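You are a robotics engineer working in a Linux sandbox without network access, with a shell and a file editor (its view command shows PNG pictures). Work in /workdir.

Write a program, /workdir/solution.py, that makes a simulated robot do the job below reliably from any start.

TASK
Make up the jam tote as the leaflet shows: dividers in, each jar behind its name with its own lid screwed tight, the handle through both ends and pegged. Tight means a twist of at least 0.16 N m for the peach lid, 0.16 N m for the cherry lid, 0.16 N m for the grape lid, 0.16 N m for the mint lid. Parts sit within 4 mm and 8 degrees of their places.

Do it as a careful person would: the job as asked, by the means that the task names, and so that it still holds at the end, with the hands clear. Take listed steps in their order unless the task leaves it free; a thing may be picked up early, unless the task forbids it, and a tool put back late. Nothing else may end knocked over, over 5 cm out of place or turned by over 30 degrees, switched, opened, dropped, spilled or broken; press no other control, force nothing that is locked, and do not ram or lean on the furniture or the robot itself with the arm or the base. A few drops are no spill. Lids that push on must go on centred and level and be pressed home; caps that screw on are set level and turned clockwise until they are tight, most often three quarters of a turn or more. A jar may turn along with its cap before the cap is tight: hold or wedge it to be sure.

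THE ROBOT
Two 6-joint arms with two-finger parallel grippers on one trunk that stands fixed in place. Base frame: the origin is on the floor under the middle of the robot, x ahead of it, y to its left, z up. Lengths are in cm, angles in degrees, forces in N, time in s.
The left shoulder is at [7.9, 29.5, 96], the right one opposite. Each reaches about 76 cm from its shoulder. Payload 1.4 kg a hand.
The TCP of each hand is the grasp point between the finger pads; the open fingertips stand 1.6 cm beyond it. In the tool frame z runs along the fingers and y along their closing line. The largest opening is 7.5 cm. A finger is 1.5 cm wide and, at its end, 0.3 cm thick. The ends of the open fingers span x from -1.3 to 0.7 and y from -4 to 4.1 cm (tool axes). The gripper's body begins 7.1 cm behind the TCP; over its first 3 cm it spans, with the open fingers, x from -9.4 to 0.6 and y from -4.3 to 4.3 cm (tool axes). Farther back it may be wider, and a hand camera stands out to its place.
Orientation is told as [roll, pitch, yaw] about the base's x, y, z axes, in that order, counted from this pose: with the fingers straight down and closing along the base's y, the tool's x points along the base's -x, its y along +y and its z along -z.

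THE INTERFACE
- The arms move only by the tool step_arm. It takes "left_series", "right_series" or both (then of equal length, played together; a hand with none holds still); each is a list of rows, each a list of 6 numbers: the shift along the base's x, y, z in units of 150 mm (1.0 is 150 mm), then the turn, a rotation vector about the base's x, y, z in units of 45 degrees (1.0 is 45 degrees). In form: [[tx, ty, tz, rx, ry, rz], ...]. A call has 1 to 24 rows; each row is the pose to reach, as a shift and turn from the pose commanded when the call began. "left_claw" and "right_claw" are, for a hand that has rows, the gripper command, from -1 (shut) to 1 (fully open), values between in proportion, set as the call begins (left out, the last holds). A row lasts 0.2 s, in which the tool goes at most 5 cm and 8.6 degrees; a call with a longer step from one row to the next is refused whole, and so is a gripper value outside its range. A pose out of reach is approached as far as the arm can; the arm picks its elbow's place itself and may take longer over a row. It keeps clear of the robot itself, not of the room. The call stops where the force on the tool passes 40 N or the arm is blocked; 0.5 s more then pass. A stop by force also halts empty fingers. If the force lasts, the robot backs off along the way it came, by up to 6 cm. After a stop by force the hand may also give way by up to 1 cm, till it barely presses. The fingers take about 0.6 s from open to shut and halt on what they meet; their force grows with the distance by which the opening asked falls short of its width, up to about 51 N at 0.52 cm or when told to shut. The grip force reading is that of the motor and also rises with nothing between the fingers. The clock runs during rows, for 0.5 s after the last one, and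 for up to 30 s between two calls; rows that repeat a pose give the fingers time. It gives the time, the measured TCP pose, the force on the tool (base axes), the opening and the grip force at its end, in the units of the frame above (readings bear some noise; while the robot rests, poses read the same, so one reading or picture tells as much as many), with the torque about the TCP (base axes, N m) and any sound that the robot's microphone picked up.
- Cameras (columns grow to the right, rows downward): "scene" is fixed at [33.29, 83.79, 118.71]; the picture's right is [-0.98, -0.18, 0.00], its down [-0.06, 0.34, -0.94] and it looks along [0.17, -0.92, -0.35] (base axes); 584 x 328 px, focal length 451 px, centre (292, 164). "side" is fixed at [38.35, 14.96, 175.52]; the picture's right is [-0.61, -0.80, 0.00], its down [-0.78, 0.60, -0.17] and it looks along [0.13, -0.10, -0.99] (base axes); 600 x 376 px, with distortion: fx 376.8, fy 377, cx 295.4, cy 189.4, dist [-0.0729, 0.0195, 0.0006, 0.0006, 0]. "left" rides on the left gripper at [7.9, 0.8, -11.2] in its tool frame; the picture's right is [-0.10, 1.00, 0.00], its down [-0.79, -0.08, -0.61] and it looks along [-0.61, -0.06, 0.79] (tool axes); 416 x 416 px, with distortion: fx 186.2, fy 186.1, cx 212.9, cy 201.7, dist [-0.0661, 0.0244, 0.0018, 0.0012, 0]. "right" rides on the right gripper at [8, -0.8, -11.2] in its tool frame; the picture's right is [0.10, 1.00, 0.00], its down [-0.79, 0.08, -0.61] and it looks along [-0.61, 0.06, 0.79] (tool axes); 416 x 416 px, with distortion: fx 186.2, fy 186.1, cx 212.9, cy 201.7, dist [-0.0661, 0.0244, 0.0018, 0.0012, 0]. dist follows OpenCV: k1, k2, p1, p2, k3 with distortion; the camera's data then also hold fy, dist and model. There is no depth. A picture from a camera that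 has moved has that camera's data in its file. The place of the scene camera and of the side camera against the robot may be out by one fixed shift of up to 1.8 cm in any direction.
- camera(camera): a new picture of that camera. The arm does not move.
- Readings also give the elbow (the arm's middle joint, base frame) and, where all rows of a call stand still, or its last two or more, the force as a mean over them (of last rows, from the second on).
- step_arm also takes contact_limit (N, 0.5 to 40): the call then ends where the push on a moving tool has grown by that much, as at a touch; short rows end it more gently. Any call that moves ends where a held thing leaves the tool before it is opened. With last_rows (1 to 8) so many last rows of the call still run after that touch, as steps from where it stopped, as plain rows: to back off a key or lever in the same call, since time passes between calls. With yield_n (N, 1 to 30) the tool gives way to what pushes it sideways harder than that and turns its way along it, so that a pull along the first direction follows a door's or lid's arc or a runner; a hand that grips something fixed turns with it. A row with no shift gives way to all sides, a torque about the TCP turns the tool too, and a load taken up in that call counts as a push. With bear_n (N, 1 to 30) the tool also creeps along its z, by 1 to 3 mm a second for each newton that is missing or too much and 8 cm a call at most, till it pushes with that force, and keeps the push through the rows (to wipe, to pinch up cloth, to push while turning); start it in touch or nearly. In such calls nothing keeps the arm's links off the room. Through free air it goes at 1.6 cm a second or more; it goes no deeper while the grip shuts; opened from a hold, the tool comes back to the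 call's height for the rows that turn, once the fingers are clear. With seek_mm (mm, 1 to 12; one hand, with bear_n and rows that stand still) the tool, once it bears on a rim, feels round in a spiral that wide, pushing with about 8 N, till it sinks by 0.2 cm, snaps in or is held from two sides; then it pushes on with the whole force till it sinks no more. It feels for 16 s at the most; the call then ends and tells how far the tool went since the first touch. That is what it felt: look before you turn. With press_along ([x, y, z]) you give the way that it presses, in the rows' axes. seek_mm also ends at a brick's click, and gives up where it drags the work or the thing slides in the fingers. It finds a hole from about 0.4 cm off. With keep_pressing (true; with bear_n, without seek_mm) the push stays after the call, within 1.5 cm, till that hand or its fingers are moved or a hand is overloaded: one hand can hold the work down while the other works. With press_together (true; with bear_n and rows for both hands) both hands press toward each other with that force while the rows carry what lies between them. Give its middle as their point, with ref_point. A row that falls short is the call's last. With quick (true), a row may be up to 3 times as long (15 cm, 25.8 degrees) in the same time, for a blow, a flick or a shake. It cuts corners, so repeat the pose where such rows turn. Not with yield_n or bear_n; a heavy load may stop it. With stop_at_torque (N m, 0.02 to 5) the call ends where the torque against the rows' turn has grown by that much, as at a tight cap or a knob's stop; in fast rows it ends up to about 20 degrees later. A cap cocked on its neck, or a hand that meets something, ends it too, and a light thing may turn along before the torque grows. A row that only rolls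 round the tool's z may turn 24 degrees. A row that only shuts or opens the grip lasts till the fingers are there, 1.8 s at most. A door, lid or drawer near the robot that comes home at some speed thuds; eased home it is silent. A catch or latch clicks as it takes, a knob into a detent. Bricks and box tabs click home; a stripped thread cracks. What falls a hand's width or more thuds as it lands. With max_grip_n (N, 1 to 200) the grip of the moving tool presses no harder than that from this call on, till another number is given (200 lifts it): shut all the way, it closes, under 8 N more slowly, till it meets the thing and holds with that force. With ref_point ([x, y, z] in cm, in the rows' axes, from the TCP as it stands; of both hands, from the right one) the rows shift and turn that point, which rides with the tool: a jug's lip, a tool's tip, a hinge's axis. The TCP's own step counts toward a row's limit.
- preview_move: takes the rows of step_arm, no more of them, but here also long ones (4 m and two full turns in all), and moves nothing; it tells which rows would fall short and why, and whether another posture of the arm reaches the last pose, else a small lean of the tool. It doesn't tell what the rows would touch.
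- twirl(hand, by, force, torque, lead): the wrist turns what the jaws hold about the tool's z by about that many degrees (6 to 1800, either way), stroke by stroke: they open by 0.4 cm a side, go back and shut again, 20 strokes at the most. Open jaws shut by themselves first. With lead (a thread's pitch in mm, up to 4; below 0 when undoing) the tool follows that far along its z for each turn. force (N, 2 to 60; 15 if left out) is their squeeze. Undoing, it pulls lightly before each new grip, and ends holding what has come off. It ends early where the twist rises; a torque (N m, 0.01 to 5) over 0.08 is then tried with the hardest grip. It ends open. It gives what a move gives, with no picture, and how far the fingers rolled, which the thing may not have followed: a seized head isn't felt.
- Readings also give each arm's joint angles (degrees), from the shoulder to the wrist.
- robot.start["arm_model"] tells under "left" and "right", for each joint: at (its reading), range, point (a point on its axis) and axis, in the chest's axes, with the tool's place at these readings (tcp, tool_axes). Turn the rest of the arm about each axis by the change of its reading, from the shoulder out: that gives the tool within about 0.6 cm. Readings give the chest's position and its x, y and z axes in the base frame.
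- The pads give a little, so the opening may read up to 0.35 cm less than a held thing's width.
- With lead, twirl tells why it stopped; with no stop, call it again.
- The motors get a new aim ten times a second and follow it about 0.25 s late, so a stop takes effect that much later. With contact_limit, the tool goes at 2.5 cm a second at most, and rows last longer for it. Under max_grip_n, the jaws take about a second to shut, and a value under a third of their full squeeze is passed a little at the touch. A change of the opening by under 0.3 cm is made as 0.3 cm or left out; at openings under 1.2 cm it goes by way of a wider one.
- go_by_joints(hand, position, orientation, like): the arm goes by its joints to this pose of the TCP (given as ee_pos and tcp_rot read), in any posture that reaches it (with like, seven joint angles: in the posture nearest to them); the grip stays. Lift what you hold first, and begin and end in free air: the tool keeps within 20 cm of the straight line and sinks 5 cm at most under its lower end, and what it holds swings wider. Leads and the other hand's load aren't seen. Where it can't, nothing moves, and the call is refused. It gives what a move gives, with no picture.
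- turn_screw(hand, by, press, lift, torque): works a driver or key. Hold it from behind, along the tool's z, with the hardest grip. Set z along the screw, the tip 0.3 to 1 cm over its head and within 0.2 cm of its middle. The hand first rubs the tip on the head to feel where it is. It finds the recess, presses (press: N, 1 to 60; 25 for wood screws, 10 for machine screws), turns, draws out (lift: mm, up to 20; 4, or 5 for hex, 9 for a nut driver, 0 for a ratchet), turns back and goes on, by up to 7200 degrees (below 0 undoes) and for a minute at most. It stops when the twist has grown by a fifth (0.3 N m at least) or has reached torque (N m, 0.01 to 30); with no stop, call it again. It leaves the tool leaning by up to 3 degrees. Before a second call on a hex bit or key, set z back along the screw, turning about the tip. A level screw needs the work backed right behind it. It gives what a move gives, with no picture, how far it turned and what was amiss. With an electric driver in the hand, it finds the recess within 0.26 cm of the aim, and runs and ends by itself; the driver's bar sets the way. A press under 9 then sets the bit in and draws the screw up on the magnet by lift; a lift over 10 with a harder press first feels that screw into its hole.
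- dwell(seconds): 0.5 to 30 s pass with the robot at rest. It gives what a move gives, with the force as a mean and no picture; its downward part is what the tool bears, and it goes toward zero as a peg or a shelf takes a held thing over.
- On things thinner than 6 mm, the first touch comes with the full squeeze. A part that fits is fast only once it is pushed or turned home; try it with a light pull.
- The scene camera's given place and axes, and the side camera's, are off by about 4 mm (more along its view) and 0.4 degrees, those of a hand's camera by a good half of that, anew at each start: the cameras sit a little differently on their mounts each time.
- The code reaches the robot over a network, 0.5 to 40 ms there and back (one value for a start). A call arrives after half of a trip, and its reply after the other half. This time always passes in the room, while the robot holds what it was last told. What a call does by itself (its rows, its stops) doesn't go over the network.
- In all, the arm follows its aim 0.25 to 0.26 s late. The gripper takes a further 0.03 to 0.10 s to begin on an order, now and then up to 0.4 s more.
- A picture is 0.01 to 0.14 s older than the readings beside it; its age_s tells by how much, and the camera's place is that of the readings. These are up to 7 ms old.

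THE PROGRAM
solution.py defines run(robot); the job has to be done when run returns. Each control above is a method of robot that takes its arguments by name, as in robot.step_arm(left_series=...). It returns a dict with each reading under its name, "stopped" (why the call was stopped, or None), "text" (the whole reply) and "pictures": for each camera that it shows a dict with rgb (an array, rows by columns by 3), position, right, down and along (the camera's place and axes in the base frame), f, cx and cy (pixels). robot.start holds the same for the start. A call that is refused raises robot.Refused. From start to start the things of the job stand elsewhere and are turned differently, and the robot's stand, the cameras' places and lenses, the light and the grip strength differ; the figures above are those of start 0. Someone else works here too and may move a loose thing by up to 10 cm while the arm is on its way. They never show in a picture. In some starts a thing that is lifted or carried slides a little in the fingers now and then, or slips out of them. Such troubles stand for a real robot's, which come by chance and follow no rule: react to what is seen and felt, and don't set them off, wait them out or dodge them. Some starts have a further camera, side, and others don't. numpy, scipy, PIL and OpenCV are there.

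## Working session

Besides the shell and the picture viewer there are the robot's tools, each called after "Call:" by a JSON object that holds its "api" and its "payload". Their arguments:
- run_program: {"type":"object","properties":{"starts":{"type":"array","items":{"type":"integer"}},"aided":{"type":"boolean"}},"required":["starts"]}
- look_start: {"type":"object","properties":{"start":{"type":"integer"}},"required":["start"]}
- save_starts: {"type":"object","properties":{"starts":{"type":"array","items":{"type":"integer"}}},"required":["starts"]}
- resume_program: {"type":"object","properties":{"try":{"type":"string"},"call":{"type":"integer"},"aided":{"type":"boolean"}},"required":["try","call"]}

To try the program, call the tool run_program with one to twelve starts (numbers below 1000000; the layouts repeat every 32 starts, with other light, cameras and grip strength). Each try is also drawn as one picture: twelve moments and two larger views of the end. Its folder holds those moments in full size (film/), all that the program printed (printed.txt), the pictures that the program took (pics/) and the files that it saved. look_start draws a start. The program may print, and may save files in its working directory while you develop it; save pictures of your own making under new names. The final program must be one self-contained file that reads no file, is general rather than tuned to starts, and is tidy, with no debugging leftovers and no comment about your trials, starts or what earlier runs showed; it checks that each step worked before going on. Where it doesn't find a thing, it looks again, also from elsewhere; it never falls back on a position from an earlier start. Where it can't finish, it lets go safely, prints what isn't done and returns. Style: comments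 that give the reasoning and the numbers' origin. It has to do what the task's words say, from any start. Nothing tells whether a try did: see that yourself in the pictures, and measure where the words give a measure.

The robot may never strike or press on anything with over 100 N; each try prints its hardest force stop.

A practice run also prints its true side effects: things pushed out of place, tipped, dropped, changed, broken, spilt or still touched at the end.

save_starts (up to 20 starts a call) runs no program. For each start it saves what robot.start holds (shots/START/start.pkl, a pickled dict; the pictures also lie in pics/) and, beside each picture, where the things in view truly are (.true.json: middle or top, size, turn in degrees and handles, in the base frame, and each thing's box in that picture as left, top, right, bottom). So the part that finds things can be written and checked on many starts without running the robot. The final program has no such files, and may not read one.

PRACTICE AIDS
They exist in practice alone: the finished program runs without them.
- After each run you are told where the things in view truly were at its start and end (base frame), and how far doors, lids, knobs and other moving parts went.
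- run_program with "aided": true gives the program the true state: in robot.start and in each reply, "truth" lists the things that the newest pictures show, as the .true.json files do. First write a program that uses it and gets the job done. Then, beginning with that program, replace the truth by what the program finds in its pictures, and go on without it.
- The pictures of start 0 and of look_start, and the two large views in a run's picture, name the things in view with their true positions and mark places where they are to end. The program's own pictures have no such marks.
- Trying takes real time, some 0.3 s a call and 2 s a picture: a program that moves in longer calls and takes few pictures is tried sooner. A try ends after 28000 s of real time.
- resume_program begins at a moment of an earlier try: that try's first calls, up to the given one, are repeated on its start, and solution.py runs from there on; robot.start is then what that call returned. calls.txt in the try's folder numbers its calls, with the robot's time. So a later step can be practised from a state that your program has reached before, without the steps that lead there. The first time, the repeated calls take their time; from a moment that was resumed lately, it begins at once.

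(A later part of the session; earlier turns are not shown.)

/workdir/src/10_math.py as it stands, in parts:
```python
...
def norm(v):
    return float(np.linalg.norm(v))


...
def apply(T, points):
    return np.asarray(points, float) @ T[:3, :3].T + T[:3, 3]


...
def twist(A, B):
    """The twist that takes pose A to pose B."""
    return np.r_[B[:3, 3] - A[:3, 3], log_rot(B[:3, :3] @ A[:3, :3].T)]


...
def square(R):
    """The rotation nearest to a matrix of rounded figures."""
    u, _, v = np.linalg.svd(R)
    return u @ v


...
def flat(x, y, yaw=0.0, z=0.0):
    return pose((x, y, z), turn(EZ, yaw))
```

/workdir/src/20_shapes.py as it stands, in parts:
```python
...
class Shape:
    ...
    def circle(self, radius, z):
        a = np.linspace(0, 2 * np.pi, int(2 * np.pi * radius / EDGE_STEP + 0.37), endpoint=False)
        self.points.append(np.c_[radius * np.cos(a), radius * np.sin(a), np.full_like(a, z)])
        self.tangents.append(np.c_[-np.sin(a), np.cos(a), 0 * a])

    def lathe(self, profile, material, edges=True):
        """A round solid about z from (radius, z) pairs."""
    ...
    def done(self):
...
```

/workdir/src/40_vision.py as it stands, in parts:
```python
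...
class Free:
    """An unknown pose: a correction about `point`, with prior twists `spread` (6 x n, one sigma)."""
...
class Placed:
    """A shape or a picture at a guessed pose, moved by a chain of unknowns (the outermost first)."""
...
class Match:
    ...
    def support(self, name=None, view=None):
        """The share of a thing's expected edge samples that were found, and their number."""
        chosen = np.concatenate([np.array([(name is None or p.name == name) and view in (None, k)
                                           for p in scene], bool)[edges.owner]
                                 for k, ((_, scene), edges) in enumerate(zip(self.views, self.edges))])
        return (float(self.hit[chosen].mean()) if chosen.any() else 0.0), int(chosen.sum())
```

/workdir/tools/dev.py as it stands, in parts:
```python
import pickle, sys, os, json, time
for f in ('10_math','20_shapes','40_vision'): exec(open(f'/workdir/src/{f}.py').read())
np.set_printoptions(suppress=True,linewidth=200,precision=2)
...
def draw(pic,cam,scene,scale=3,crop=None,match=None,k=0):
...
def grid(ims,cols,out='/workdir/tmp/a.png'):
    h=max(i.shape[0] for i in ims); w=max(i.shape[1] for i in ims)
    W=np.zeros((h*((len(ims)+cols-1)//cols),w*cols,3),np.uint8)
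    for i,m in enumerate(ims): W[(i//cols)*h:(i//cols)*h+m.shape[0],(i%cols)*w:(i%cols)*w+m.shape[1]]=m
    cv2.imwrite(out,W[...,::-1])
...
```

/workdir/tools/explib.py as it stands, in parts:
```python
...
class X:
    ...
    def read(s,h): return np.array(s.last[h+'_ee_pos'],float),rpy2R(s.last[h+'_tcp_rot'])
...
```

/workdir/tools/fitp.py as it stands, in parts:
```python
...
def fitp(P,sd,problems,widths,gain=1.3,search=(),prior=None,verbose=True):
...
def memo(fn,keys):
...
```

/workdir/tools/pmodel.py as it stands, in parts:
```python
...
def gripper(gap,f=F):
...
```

```bash
cd /workdir; cat > src/50_kinematics.py <<'E'


# ---------------------------------------------------------------- kinematics
# Joint angles here are geometric, in degrees: azimuth, the three pitches (positive downward),
# wrist yaw and roll. All functions take one pose or a stack of them.


def turns(axis, degrees):
    """A stack of rotations about base axis 0, 1 or 2."""
    c, s = np.cos(np.multiply(degrees, DEG)), np.sin(np.multiply(degrees, DEG))
    R = np.zeros(np.shape(c) + (3, 3))
    i, j = (axis + 1) % 3, (axis + 2) % 3
    R[..., axis, axis], R[..., i, i], R[..., j, j], R[..., i, j], R[..., j, i] = 1, c, c, -s, s
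    return R


def poses(p, R):
    T = np.zeros(np.broadcast_shapes(np.shape(p)[:-1], R.shape[:-2]) + (4, 4))
    T[..., :3, :3], T[..., :3, 3], T[..., 3, 3] = R, p, 1
    return T


def aimed(course, tilt, lean=0.0):
    """Tool axes with the fingers tilted from straight down toward a course, then leant to its left."""
    return turns(2, course) @ turns(1, np.negative(tilt)) @ turns(0, lean) @ FINGERS_DOWN


class Kinematics:
    """The arm as its motors see it; lengths and limits come from the robot's own model."""

    def __init__(self, start, side):
        model = start["arm_model"][side]
        chest = pose(start["chest position"], square(np.array(start["chest axes"]).T))
        used = [i for i, (low, high) in enumerate(model["range"]) if high > low]
        points = apply(chest, np.array(model["point"])[used])
        axes = np.array(model["axis"])[used] @ chest[:3, :3].T
        tool = chest @ pose(model["tcp"], square(np.array(model["tool_axes"]).T))
        wrist = points[5] + axes[5] * ((points[4] - points[5]) @ axes[5])  # where the last two axes meet
        self.base = np.r_[points[0, :2], points[1, 2]]
        self.lengths = np.linalg.norm(np.diff([self.base, *points[1:4], wrist], axis=0), axis=1)
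        self.tip = -apply(inv(tool), wrist)
        here = self.solve(tool)[0]
        sense = np.sign((self.chain(here)[2] * axes).sum(1))
        travel = np.array(model["range"])[used] - np.array(model["at"])[used, None]
        self.low, self.high = np.sort(here[:, None] + sense[:, None] * travel).T
        self.low[2] = 14  # the controller calls a straighter elbow out of reach

    def chain(self, q):
        """The tool's pose, and a point on and the direction of each joint axis."""
        q = np.asarray(q, float)
        plane = turns(2, q[..., 0])
        out, across = plane[..., 0], plane[..., 1]
        pitch = np.cumsum(q[..., 1:4], -1)
        points = [self.base + 0 * out, self.base + self.lengths[0] * out]
        for i in range(3):
            p = pitch[..., i, None] * DEG
            points.append(points[-1] + self.lengths[i + 1] * (np.cos(p) * out - np.sin(p) * EZ))
        wrist = plane @ turns(1, pitch[..., 2] + 90)
        R = wrist @ turns(0, q[..., 4]) @ turns(2, q[..., 5])
        axes = [plane[..., 2], across, across, across, wrist[..., 0], R[..., 2]]
        return poses(points[-1] + R @ self.tip, R), np.stack(points + points[-1:], -2), np.stack(axes, -2)

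    def pose(self, q):
        return self.chain(q)[0]

    def jacobian(self, q):
        """The tool's twist per degree of each joint."""
        T, points, axes = self.chain(q)
        return np.c_[np.cross(axes, T[:3, 3] - points), axes].T * DEG

    def solve(self, T):
        """Joint angles for a pose, elbow up, and by how many cm it lies out of reach."""
        R = T[..., :3, :3]
        wrist = T[..., :3, 3] - R @ self.tip - self.base
        azimuth = np.arctan2(wrist[..., 1], wrist[..., 0]) / DEG
        local = turns(2, -azimuth) @ R
        pitch = np.arctan2(local[..., 0, 2], local[..., 2, 2]) % (2 * np.pi) - np.pi / 2
        rest = turns(1, -pitch / DEG - 90) @ local
        offset, upper, fore, last = self.lengths
        out = np.hypot(wrist[..., 0], wrist[..., 1]) - offset - last * np.cos(pitch)
        down = -wrist[..., 2] - last * np.sin(pitch)
        span = np.hypot(out, down)
        elbow = np.arccos(np.clip((span ** 2 - upper ** 2 - fore ** 2) / (2 * upper * fore), -1, 1))
        shoulder = np.arctan2(down, out) - np.arctan2(fore * np.sin(elbow), upper + fore * np.cos(elbow))
        q = np.stack([azimuth * DEG, shoulder, elbow, pitch - shoulder - elbow,
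                      np.arctan2(-rest[..., 1, 2], rest[..., 2, 2]),
                      np.arctan2(-rest[..., 0, 1], rest[..., 0, 0])], -1) / DEG
        return q, np.maximum(span - upper - fore, 0)

    def leeway(self, q):
        """Degrees to the nearest joint limit."""
        return np.minimum(q - self.low, self.high - q).min(-1)
E
sed -i "s/for f in ('10_math','20_shapes','40_vision'): exec(open(f'\/workdir\/src\/{f}.py').read())/import glob\nfor f in sorted(glob.glob('\/workdir\/src\/*.py')): exec(compile(open(f).read(),f,'exec'))/" tools/dev.py
cat > tmp/k1.py <<'E'
exec(open('/workdir/tools/dev.py').read())
for s in(0,1,7,20):
    st=pickle.load(open(f'shots/{s}/start.pkl','rb'))
    for h in('left','right'):
        K=Kinematics(st,h); print(s,h,K.base,K.lengths,K.tip,K.low,K.high,st['chest position'])
print({k:v for k,v in st.items() if k not in('pictures','arm_model','text')}); print({k:v for k,v in st['pictures']['left'].items() if k!='rgb'})
for run in('005_start0','007_start0','008_start0'):
  L=pickle.load(open(f'runs/{run}/log.pkl','rb')); st=L[0][2]
  for h in('left','right'):
    K=Kinematics(st,h); X=[];Y=[]
    for n,a,o in L[1:]:
        if n!='step_arm' or h+'_series' not in a: continue
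        q=K.solve(tool(o,h))[0]; qc=K.solve(pose(*a['cmd'][h]))[0]
        w=np.r_[np.array(o[h+'_ft_force'])/100,o[h+'_wrist_torque']]
        X.append(qc-q); Y.append(K.jacobian(q).T@w/DEG)
    if len(X)<10: continue
    X=np.array(X);Y=np.array(Y); k=np.abs(X).max(1)<4; X=X[k];Y=Y[k]
    print(run,h,len(X),'maxdev',np.abs(twist(K.pose(q),tool(o,h))).max())
    for j in range(6):
        A=np.c_[X[:,j]*DEG,np.ones(len(X))]; c=np.linalg.lstsq(A,Y[:,j],rcond=None)[0]; print('  ',j,c,'res',np.std(Y[:,j]-A@c).round(3),'range',X[:,j].min().round(2),X[:,j].max().round(2))
print(o['text'])
E
python3 tmp/k1.py
```

```text
0 left [ 6.01 30.   96.  ] [ 2.   26.4  25.23  7.4 ] [ 4.4   0.   16.62] [-173.03 -178.     14.    -74.24  -88.   -118.01] [147.97  28.   161.25 101.76  88.   117.99] [-0.0, 0.0, 96.0]
0 right [  5.99 -30.    96.  ] [ 2.   26.4  25.22  7.4 ] [ 4.4  -0.   16.63] [-148.02 -178.01   14.    -74.25  -88.   -118.  ] [172.98  27.99 161.25 101.75  88.   118.  ] [-0.0, 0.0, 96.0]
1 left [ 6. 30. 96.] [ 2.   26.4  25.22  7.4 ] [ 4.4  -0.   16.63] [-173.02 -178.01   14.    -74.24  -88.   -117.99] [147.98  27.99 161.24 101.76  88.   118.01] [-0.01, -0.0, 96.0]
1 right [  5.98 -30.    96.  ] [ 2.   26.4  25.23  7.39] [ 4.4   0.   16.63] [-148.03 -178.01   14.    -74.24  -88.   -118.  ] [172.97  27.99 161.25 101.76  88.   118.  ] [-0.01, -0.0, 96.0]
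7 left [ 6.01 29.98 96.01] [ 2.   26.4  25.22  7.4 ] [ 4.4   0.01 16.62] [-173.03 -177.98   14.    -74.25  -88.   -118.01] [147.97  28.02 161.23 101.75  88.   117.99] [0.0, -0.02, 96.01]
7 right [  5.99 -30.02  96.01] [ 2.   26.4  25.22  7.4 ] [ 4.4  -0.   16.63] [-148.02 -177.99   14.    -74.24  -88.   -118.  ] [172.98  28.01 161.23 101.76  88.   118.  ] [0.0, -0.02, 96.01]
20 left [ 6.02 30.01 95.99] [ 2.   26.4  25.23  7.4 ] [ 4.39 -0.   16.63] [-173.02 -178.03   14.    -74.25  -88.01 -118.  ] [147.98  27.97 161.28 101.75  87.99 118.  ] [0.01, 0.01, 95.99]
20 right [  6.   -29.99  95.99] [ 2.   26.4  25.22  7.4 ] [ 4.4  -0.   16.63] [-148.02 -177.99   14.    -74.24  -88.   -117.99] [172.98  28.01 161.23 101.76  88.   118.01] [0.01, 0.01, 95.99]
{'stopped': None, 'clock': 0.0, 'left_ee_pos': [30.12, 14.68, 102.69], 'left_tcp_rot': [-0.2, -0.7, -0.7], 'left_ft_force': [0.1, 0.2, -0.2], 'left_wrist_torque': [-0.02, 0.01, 0.0], 'left_finger_gap': 7.49, 'left_gripper_force': 0.0, 'left_joint angles': [28.4, 11.7, 0.0, 80.8, 86.8, 90.2, 27.7], 'left_elbow': [12.5, 26.5, 121.8], 'right_ee_pos': [24.88, -11.82, 102.95], 'right_tcp_rot': [2.0, -1.5, 0.8], 'right_ft_force': [0.1, -0.1, 0.1], 'right_wrist_torque': [0.03, 0.01, 0.05], 'right_finger_gap': 7.49, 'right_gripper_force': 0.0, 'right_joint angles': [37.8, 3.9, 0.0, 89.0, 84.6, 89.3, 36.9], 'right_elbow': [8.99, -27.7, 122.29], 'chest position': [0.01, 0.01, 95.99], 'chest axes': [[1.0, -0.0004, 0.0], [0.0004, 1.0, 0.0], [0.0, 0.0, 1.0]]}
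{'position': array([ 21.93,  15.63, 113.8 ]), 'right': array([ 0.11,  0.99, -0.  ]), 'down': array([ 0.78, -0.08,  0.62]), 'along': array([ 0.62, -0.07, -0.78]), 'f': 186.2, 'cx': 212.9, 'cy': 201.7, 'fy': 186.1, 'dist': array([-0.07,  0.02,  0.  ,  0.  ,  0.  ]), 'model': 'radial', 'age_s': 0.086}Traceback (most recent call last):
  File "/workdir/tmp/k1.py", line 18, in <module>
    print(run,h,len(X),'maxdev',np.abs(twist(K.pose(q),tool(o,h))).max())
                                                       ~~~~^^^^^
  File "<string>", line 6, in tool
KeyError: 'left_ee_pos'
```

```bash
cd /workdir; python3 - <<'E'
s=open('tmp/k1.py').read()
s=s.replace("for s in(0,1,7,20)","for s in(20,)").replace("X.append(qc-q);","oo=o; X.append(qc-q);").replace("tool(o,h))).max()","tool(oo,h))).max()").replace("print(o['text'])","print(oo['text']); np.set_printoptions(precision=6); print(st['pictures']['left']['position'],st['pictures']['left']['right'])").replace("print({k:v for k,v in st.items()","0 and print({k:v for k,v in st.items()")
open('tmp/k1.py','w').write(s)
E
python3 tmp/k1.py
```

```text
20 left [ 6.02 30.01 95.99] [ 2.   26.4  25.23  7.4 ] [ 4.39 -0.   16.63] [-173.02 -178.03   14.    -74.25  -88.01 -118.  ] [147.98  27.97 161.28 101.75  87.99 118.  ] [0.01, 0.01, 95.99]
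20 right [  6.   -29.99  95.99] [ 2.   26.4  25.22  7.4 ] [ 4.4  -0.   16.63] [-148.02 -177.99   14.    -74.24  -88.   -117.99] [172.98  28.01 161.23 101.76  88.   118.01] [0.01, 0.01, 95.99]
{'position': array([ 21.93,  15.63, 113.8 ]), 'right': array([ 0.11,  0.99, -0.  ]), 'down': array([ 0.78, -0.08,  0.62]), 'along': array([ 0.62, -0.07, -0.78]), 'f': 186.2, 'cx': 212.9, 'cy': 201.7, 'fy': 186.1, 'dist': array([-0.07,  0.02,  0.  ,  0.  ,  0.  ]), 'model': 'radial', 'age_s': 0.086}
005_start0 left 25 maxdev 7.105427357601002e-15
   0 [-24.24  -0.01] res 0.236 range -0.46 0.48
   1 [ 3.49 -0.14] res 0.273 range -1.57 2.32
   2 [-23.05  -0.03] res 0.372 range -1.66 1.4
   3 [0.97 0.02] res 0.367 range -2.09 2.0
   4 [0.26 0.01] res 0.104 range -1.58 0.98
   5 [-1.39  0.  ] res 0.055 range -2.4 2.36
005_start0 right 28 maxdev 3.8128802732699505e-16
   0 [-9.7  0.1] res 0.352 range -0.63 0.46
   1 [ 4.44 -0.04] res 0.561 range -2.33 1.63
   2 [-33.44   0.06] res 0.532 range -1.99 1.27
   3 [18.74  0.14] res 0.482 range -1.54 2.01
   4 [ 0.58 -0.04] res 0.128 range -1.46 1.86
   5 [-2.03  0.03] res 0.084 range -2.18 2.19
007_start0 left 82 maxdev 7.105427357601002e-15
   0 [-9.48  0.03] res 0.223 range -0.75 0.78
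   1 [-9.33  0.11] res 0.321 range -2.16 1.71
   2 [-19.93   0.02] res 0.324 range -1.95 1.26
   3 [0.28 0.06] res 0.283 range -1.89 1.5
   4 [0.06 0.  ] res 0.102 range -1.11 0.78
   5 [-1.14  0.  ] res 0.042 range -1.43 1.32
007_start0 right 23 maxdev 7.105427357601002e-15
   0 [-27.4    0.14] res 0.249 range -0.36 0.49
   1 [7.99 0.1 ] res 0.225 range -2.04 1.49
   2 [-42.99   0.  ] res 0.278 range -1.62 1.34
   3 [50.22  0.01] res 0.25 range -0.89 0.99
   4 [ 8.63 -0.07] res 0.12 range -0.28 0.71
   5 [-0.71 -0.08] res 0.042 range -1.4 2.28
008_start0 left 155 maxdev 7.105427357601002e-15
   0 [-31.78   0.07] res 0.278 range -0.79 0.59
   1 [0.66 0.12] res 0.322 range -2.1 1.69
   2 [-37.36  -0.02] res 0.36 range -1.9 1.32
   3 [1.9  0.19] res 0.339 range -1.6 1.4
   4 [-5.43 -0.06] res 0.096 range -0.72 1.09
   5 [-5.34 -0.01] res 0.038 range -1.08 0.74
clock: 3.0
left_ee_pos: [33.22, 21.32, 98.28]
left_tcp_rot: [-0.7, -0.1, -0.4]
left_ft_force: [0.0, 0.0, 0.3]
left_wrist_torque: [-0.01, 0.0, 0.02]
left_finger_gap: 7.51
left_gripper_force: 0.2
left_joint angles: [15.1, 11.9, 0.0, 90.8, 77.0, 89.3, 14.7]
left_elbow: [13.21, 28.1, 121.79]
right_ee_pos: [33.99, -44.85, 101.64]
right_tcp_rot: [-5.7, -12.7, 0.0]
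right_ft_force: [1.3, 0.1, 0.7]
right_wrist_torque: [0.03, 0.0, 0.0]
right_finger_gap: 7.51
right_gripper_force: 0.1
right_joint angles: [-24.7, 6.2, 0.0, 89.2, 70.8, 89.9, -24.1]
right_elbow: [10.42, -32.0, 122.2]
right joints allow a turn about the tool's z of: [150.0, -90.0]
chest position: [-0.0, 0.0, 96.0]
chest axes: [[1.0, 0.0, 0.0], [0.0, 1.0, 0.0], [0.0, 0.0, 1.0]]
[ 25.24  22.4  109.43] [ 0.1064  0.9943 -0.0131]
```

```bash
cd /workdir; cat > tmp/z.py <<'E'
import cv2,numpy as np,sys
def g(f,c,s):
    im=cv2.imread(f)[c[1]:c[3],c[0]:c[2]]
    return cv2.resize(im,None,fx=s,fy=s,interpolation=cv2.INTER_CUBIC)
P='runs/005_start0/pics/'
I=[g(P+'005_left.png',(90,0,290,150),3),g(P+'009_left.png',(70,0,190,110),4),g(P+'013_left.png',(120,0,320,160),2.8),g(P+'036_left.png',(310,90,416,200),4),g(P+'039_left.png',(300,120,400,210),5),g(P+'016_left.png',(300,30,416,130),4.5),g(P+'051_left.png',(110,30,210,110),5.5),g(P+'099_right.png',(220,70,320,150),5.5),g(P+'058_right.png',(140,0,340,150),3)]
W=np.zeros((1350,1800,3),np.uint8)
for i,m in enumerate(I): W[(i//3)*450:(i//3)*450+m.shape[0],(i%3)*600:(i%3)*600+m.shape[1]]=m[:450,:600]
cv2.imwrite('tmp/a.png',W)
E
python3 tmp/z.py
```

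```text
(no output)
```

View /workdir/tmp/a.png

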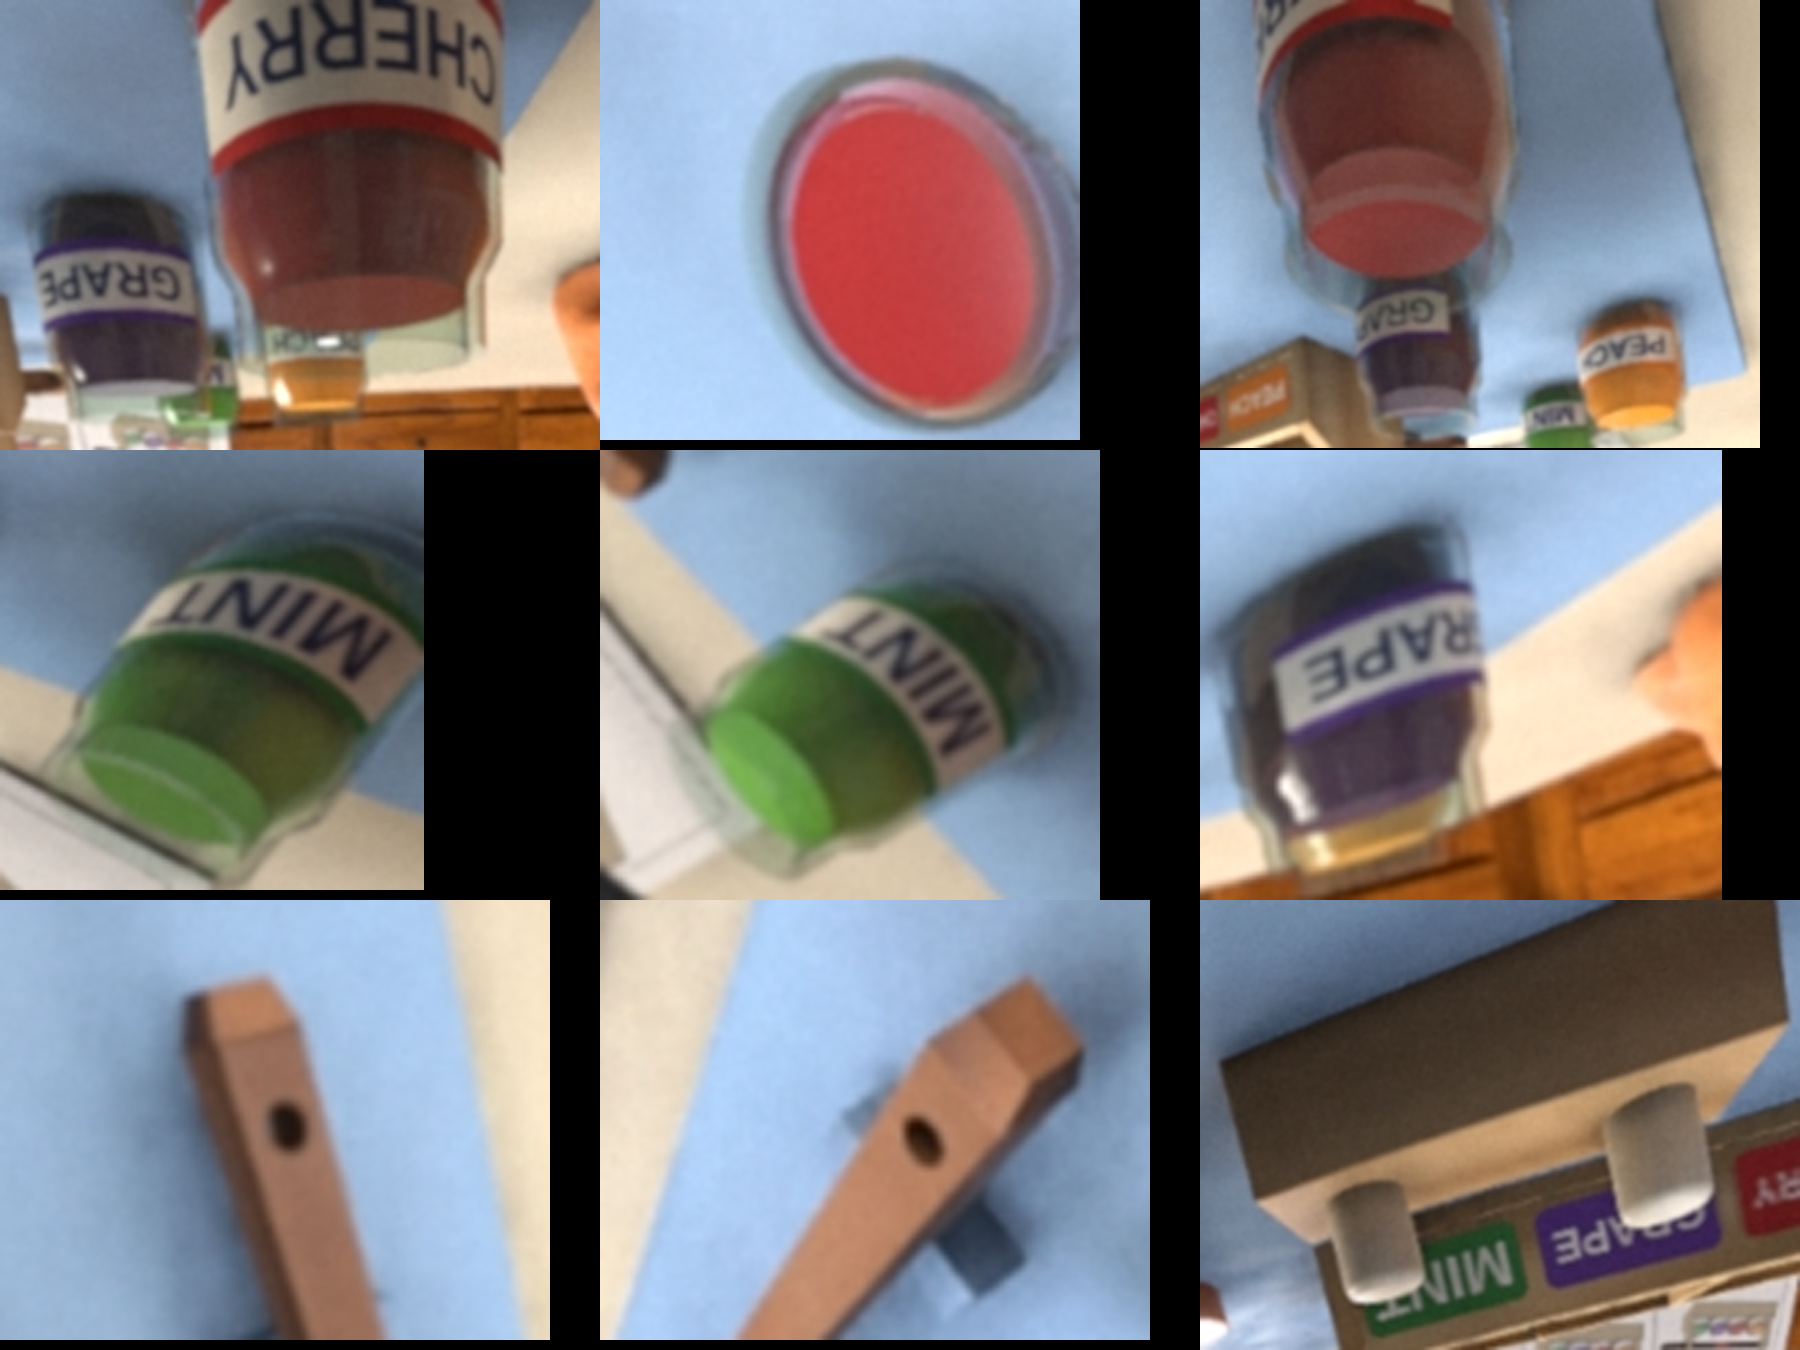

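```bash
cd /workdir; cat > tmp/g2.py <<'E'
exec(open('/workdir/tmp/t1.py').read().split("if __name__")[0]); exec(open('tools/fitp.py').read())
S=[s for s in S if s[0] in('left','right')]; cams=pickle.load(open('tmp/cams.pkl','rb')); P.update(json.load(open('tmp/geo.json')))
P.update(L=11.2,W=3.25,H=12.6,end=.8,wall=.8,wallH=3.8,midH=3.8,sh0=3.8,sh1=5,post=1.8,holeW=.8,hole0=10,hole1=11.4,restY0=-12.5,restY1=4.5,restW=.5,barH=.6,barW=.7,dvH=3.2,dvL=2.8,dvT=.2,lidH=1.2,mid=.2,slotY=5.3,slotW=.27,floor=.6)
P.update(jr0=1.7,jz0=.4,jamR=2.0,jz1=.8,jamS=3.4,jamN=1.65,jamH=4.3,l0=1.2,l1=2.5,pinR=.29,pinY=12.0,rimR=1.9,gz0=3.6,gz1=4.2)
MODE=sys.argv[1]
def jar(g,n):
    if MODE=='glass': return Shape().lathe([(g['jarR'],.5),(g['jarR'],g['gz0']),(g['rimR'],g['gz1']),(g['rimR'],g['jarH'])],'glass').done()
    s=Shape().lathe([(g['jr0'],g['jz0']),(g['jamR'],g['jz1']),(g['jamR'],g['jamS']),(g['jamN'],g['jamH'])],n+' jam')
    s.lathe([(2.2,g['l0']),(2.2,g['l1'])],'unknown',False); s.circle(2.2,g['l0']); s.circle(2.2,g['l1'])
    return s.done()
t0=things
def things(g):
    return t0(g)+[('hole',Shape().lathe([(g['pinR'],-.01),(g['pinR'],.003)],'unknown').done(),flat(11.5,-4+k*g['pinY'],0,2.4)) for k in(-1,1)]
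TH=memo(things,list(P))
def prob(i):
    h,pic,o,a=S[i]; Tt=cams[i]@inv(pic.told)@tool(o,h); f=Free(Tt[:3,3],np.diag([.7]*3+[2*DEG]*3)); G=gripper(o[h+'_finger_gap'])
    return lambda P:[(Placed(pic,cams[i],[f]),[Placed(s,T,name=n) for n,s,T in TH(P)]+[Placed(G,Tt,[f],measure=False)])]
sd={k:.3 for k in ('jr0 jz0 jamR jz1 jamS jamN jamH l0 l1 pinR pinY stX stIn stOut stH slotX slotW slotY sh1 floor labW lab0 lab1 labY0 labY1 restX0 restX1 peg1' if MODE=='jam' else 'jarR gz0 gz1 rimR jarH').split()}
M=fitp(P,sd,[prob(i) for i in range(len(S))],[2,2,1.5,1.5,1.2,1,.8,.8],verbose=False)
print([round(m.support('jar')[0],2) for m in M])
grid([draw(S[i][1],None,None,s,c,M[i]) for i,c,s in((0,(90,0,290,150),3),(2,(120,0,320,150),3),(9,(310,90,416,200),4),(10,(300,120,400,210),5),(3,(300,30,416,130),4),(13,(110,30,210,110),5))],3,f'tmp/{MODE}.png')
E
export OMP_NUM_THREADS=1; python3 tmp/g2.py jam > tmp/o1 2>&1 & python3 tmp/g2.py glass > tmp/o2 2>&1; wait; cat tmp/o1 tmp/o2
```

```text
[0.67 0.63 0.69 0.74 0.75 0.77 0.71 0.75 0.85 0.8  0.81 0.83 0.83 0.86 0.81 0.87 0.78 0.82 0.84 0.84 0.81 0.8  0.76 0.74 0.93 0.83 0.85]
jr0=1.86(±0.05) jz0=0.41(±0.06) jamR=1.99 jz1=0.76(±0.06) jamS=3.33(±0.07) jamN=1.65 jamH=4.42 l0=1.45 l1=2.75 pinR=0.34 pinY=11.94 stX=1.98 stIn=0.44 stOut=0.78 stH=0.96 slotX=2.86 slotW=0.30 slotY=5.28 sh1=5.00 floor=0.57 labW=2.35 lab0=0.87 lab1=3.06 labY0=2.60 labY1=7.81 restX0=9.72 restX1=13.25(±0.04) peg1=3.22
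[0.63, 0.52, 0.63, 0.59, 0.0, 0.55, 0.68, 0.5, 0.49, 0.73, 0.7, 0.0, 0.59, 0.0, 0.59, 0.0, 0.51, 0.52, 0.39, 0.44, 0.58, 0.58, 0.57, 0.63, 0.0, 0.48, 0.55]
[0.68 0.77 0.68 0.72 0.75 0.78 0.71 0.75 0.8  0.74 0.77 0.81 0.81 0.84 0.8  0.86 0.77 0.82 0.84 0.83 0.8  0.81 0.76 0.72 0.89 0.82 0.84]
jarR=2.22 gz0=3.64(±0.03) gz1=4.19(±0.05) rimR=1.95 jarH=5.21
[0.59, 0.73, 0.63, 0.54, 0.0, 0.54, 0.6, 0.5, 0.66, 0.49, 0.57, 0.0, 0.57, 0.0, 0.76, 0.0, 0.57, 0.37, 0.55, 0.5, 0.59, 0.67, 0.54, 0.48, 0.0, 0.6, 0.65]
```

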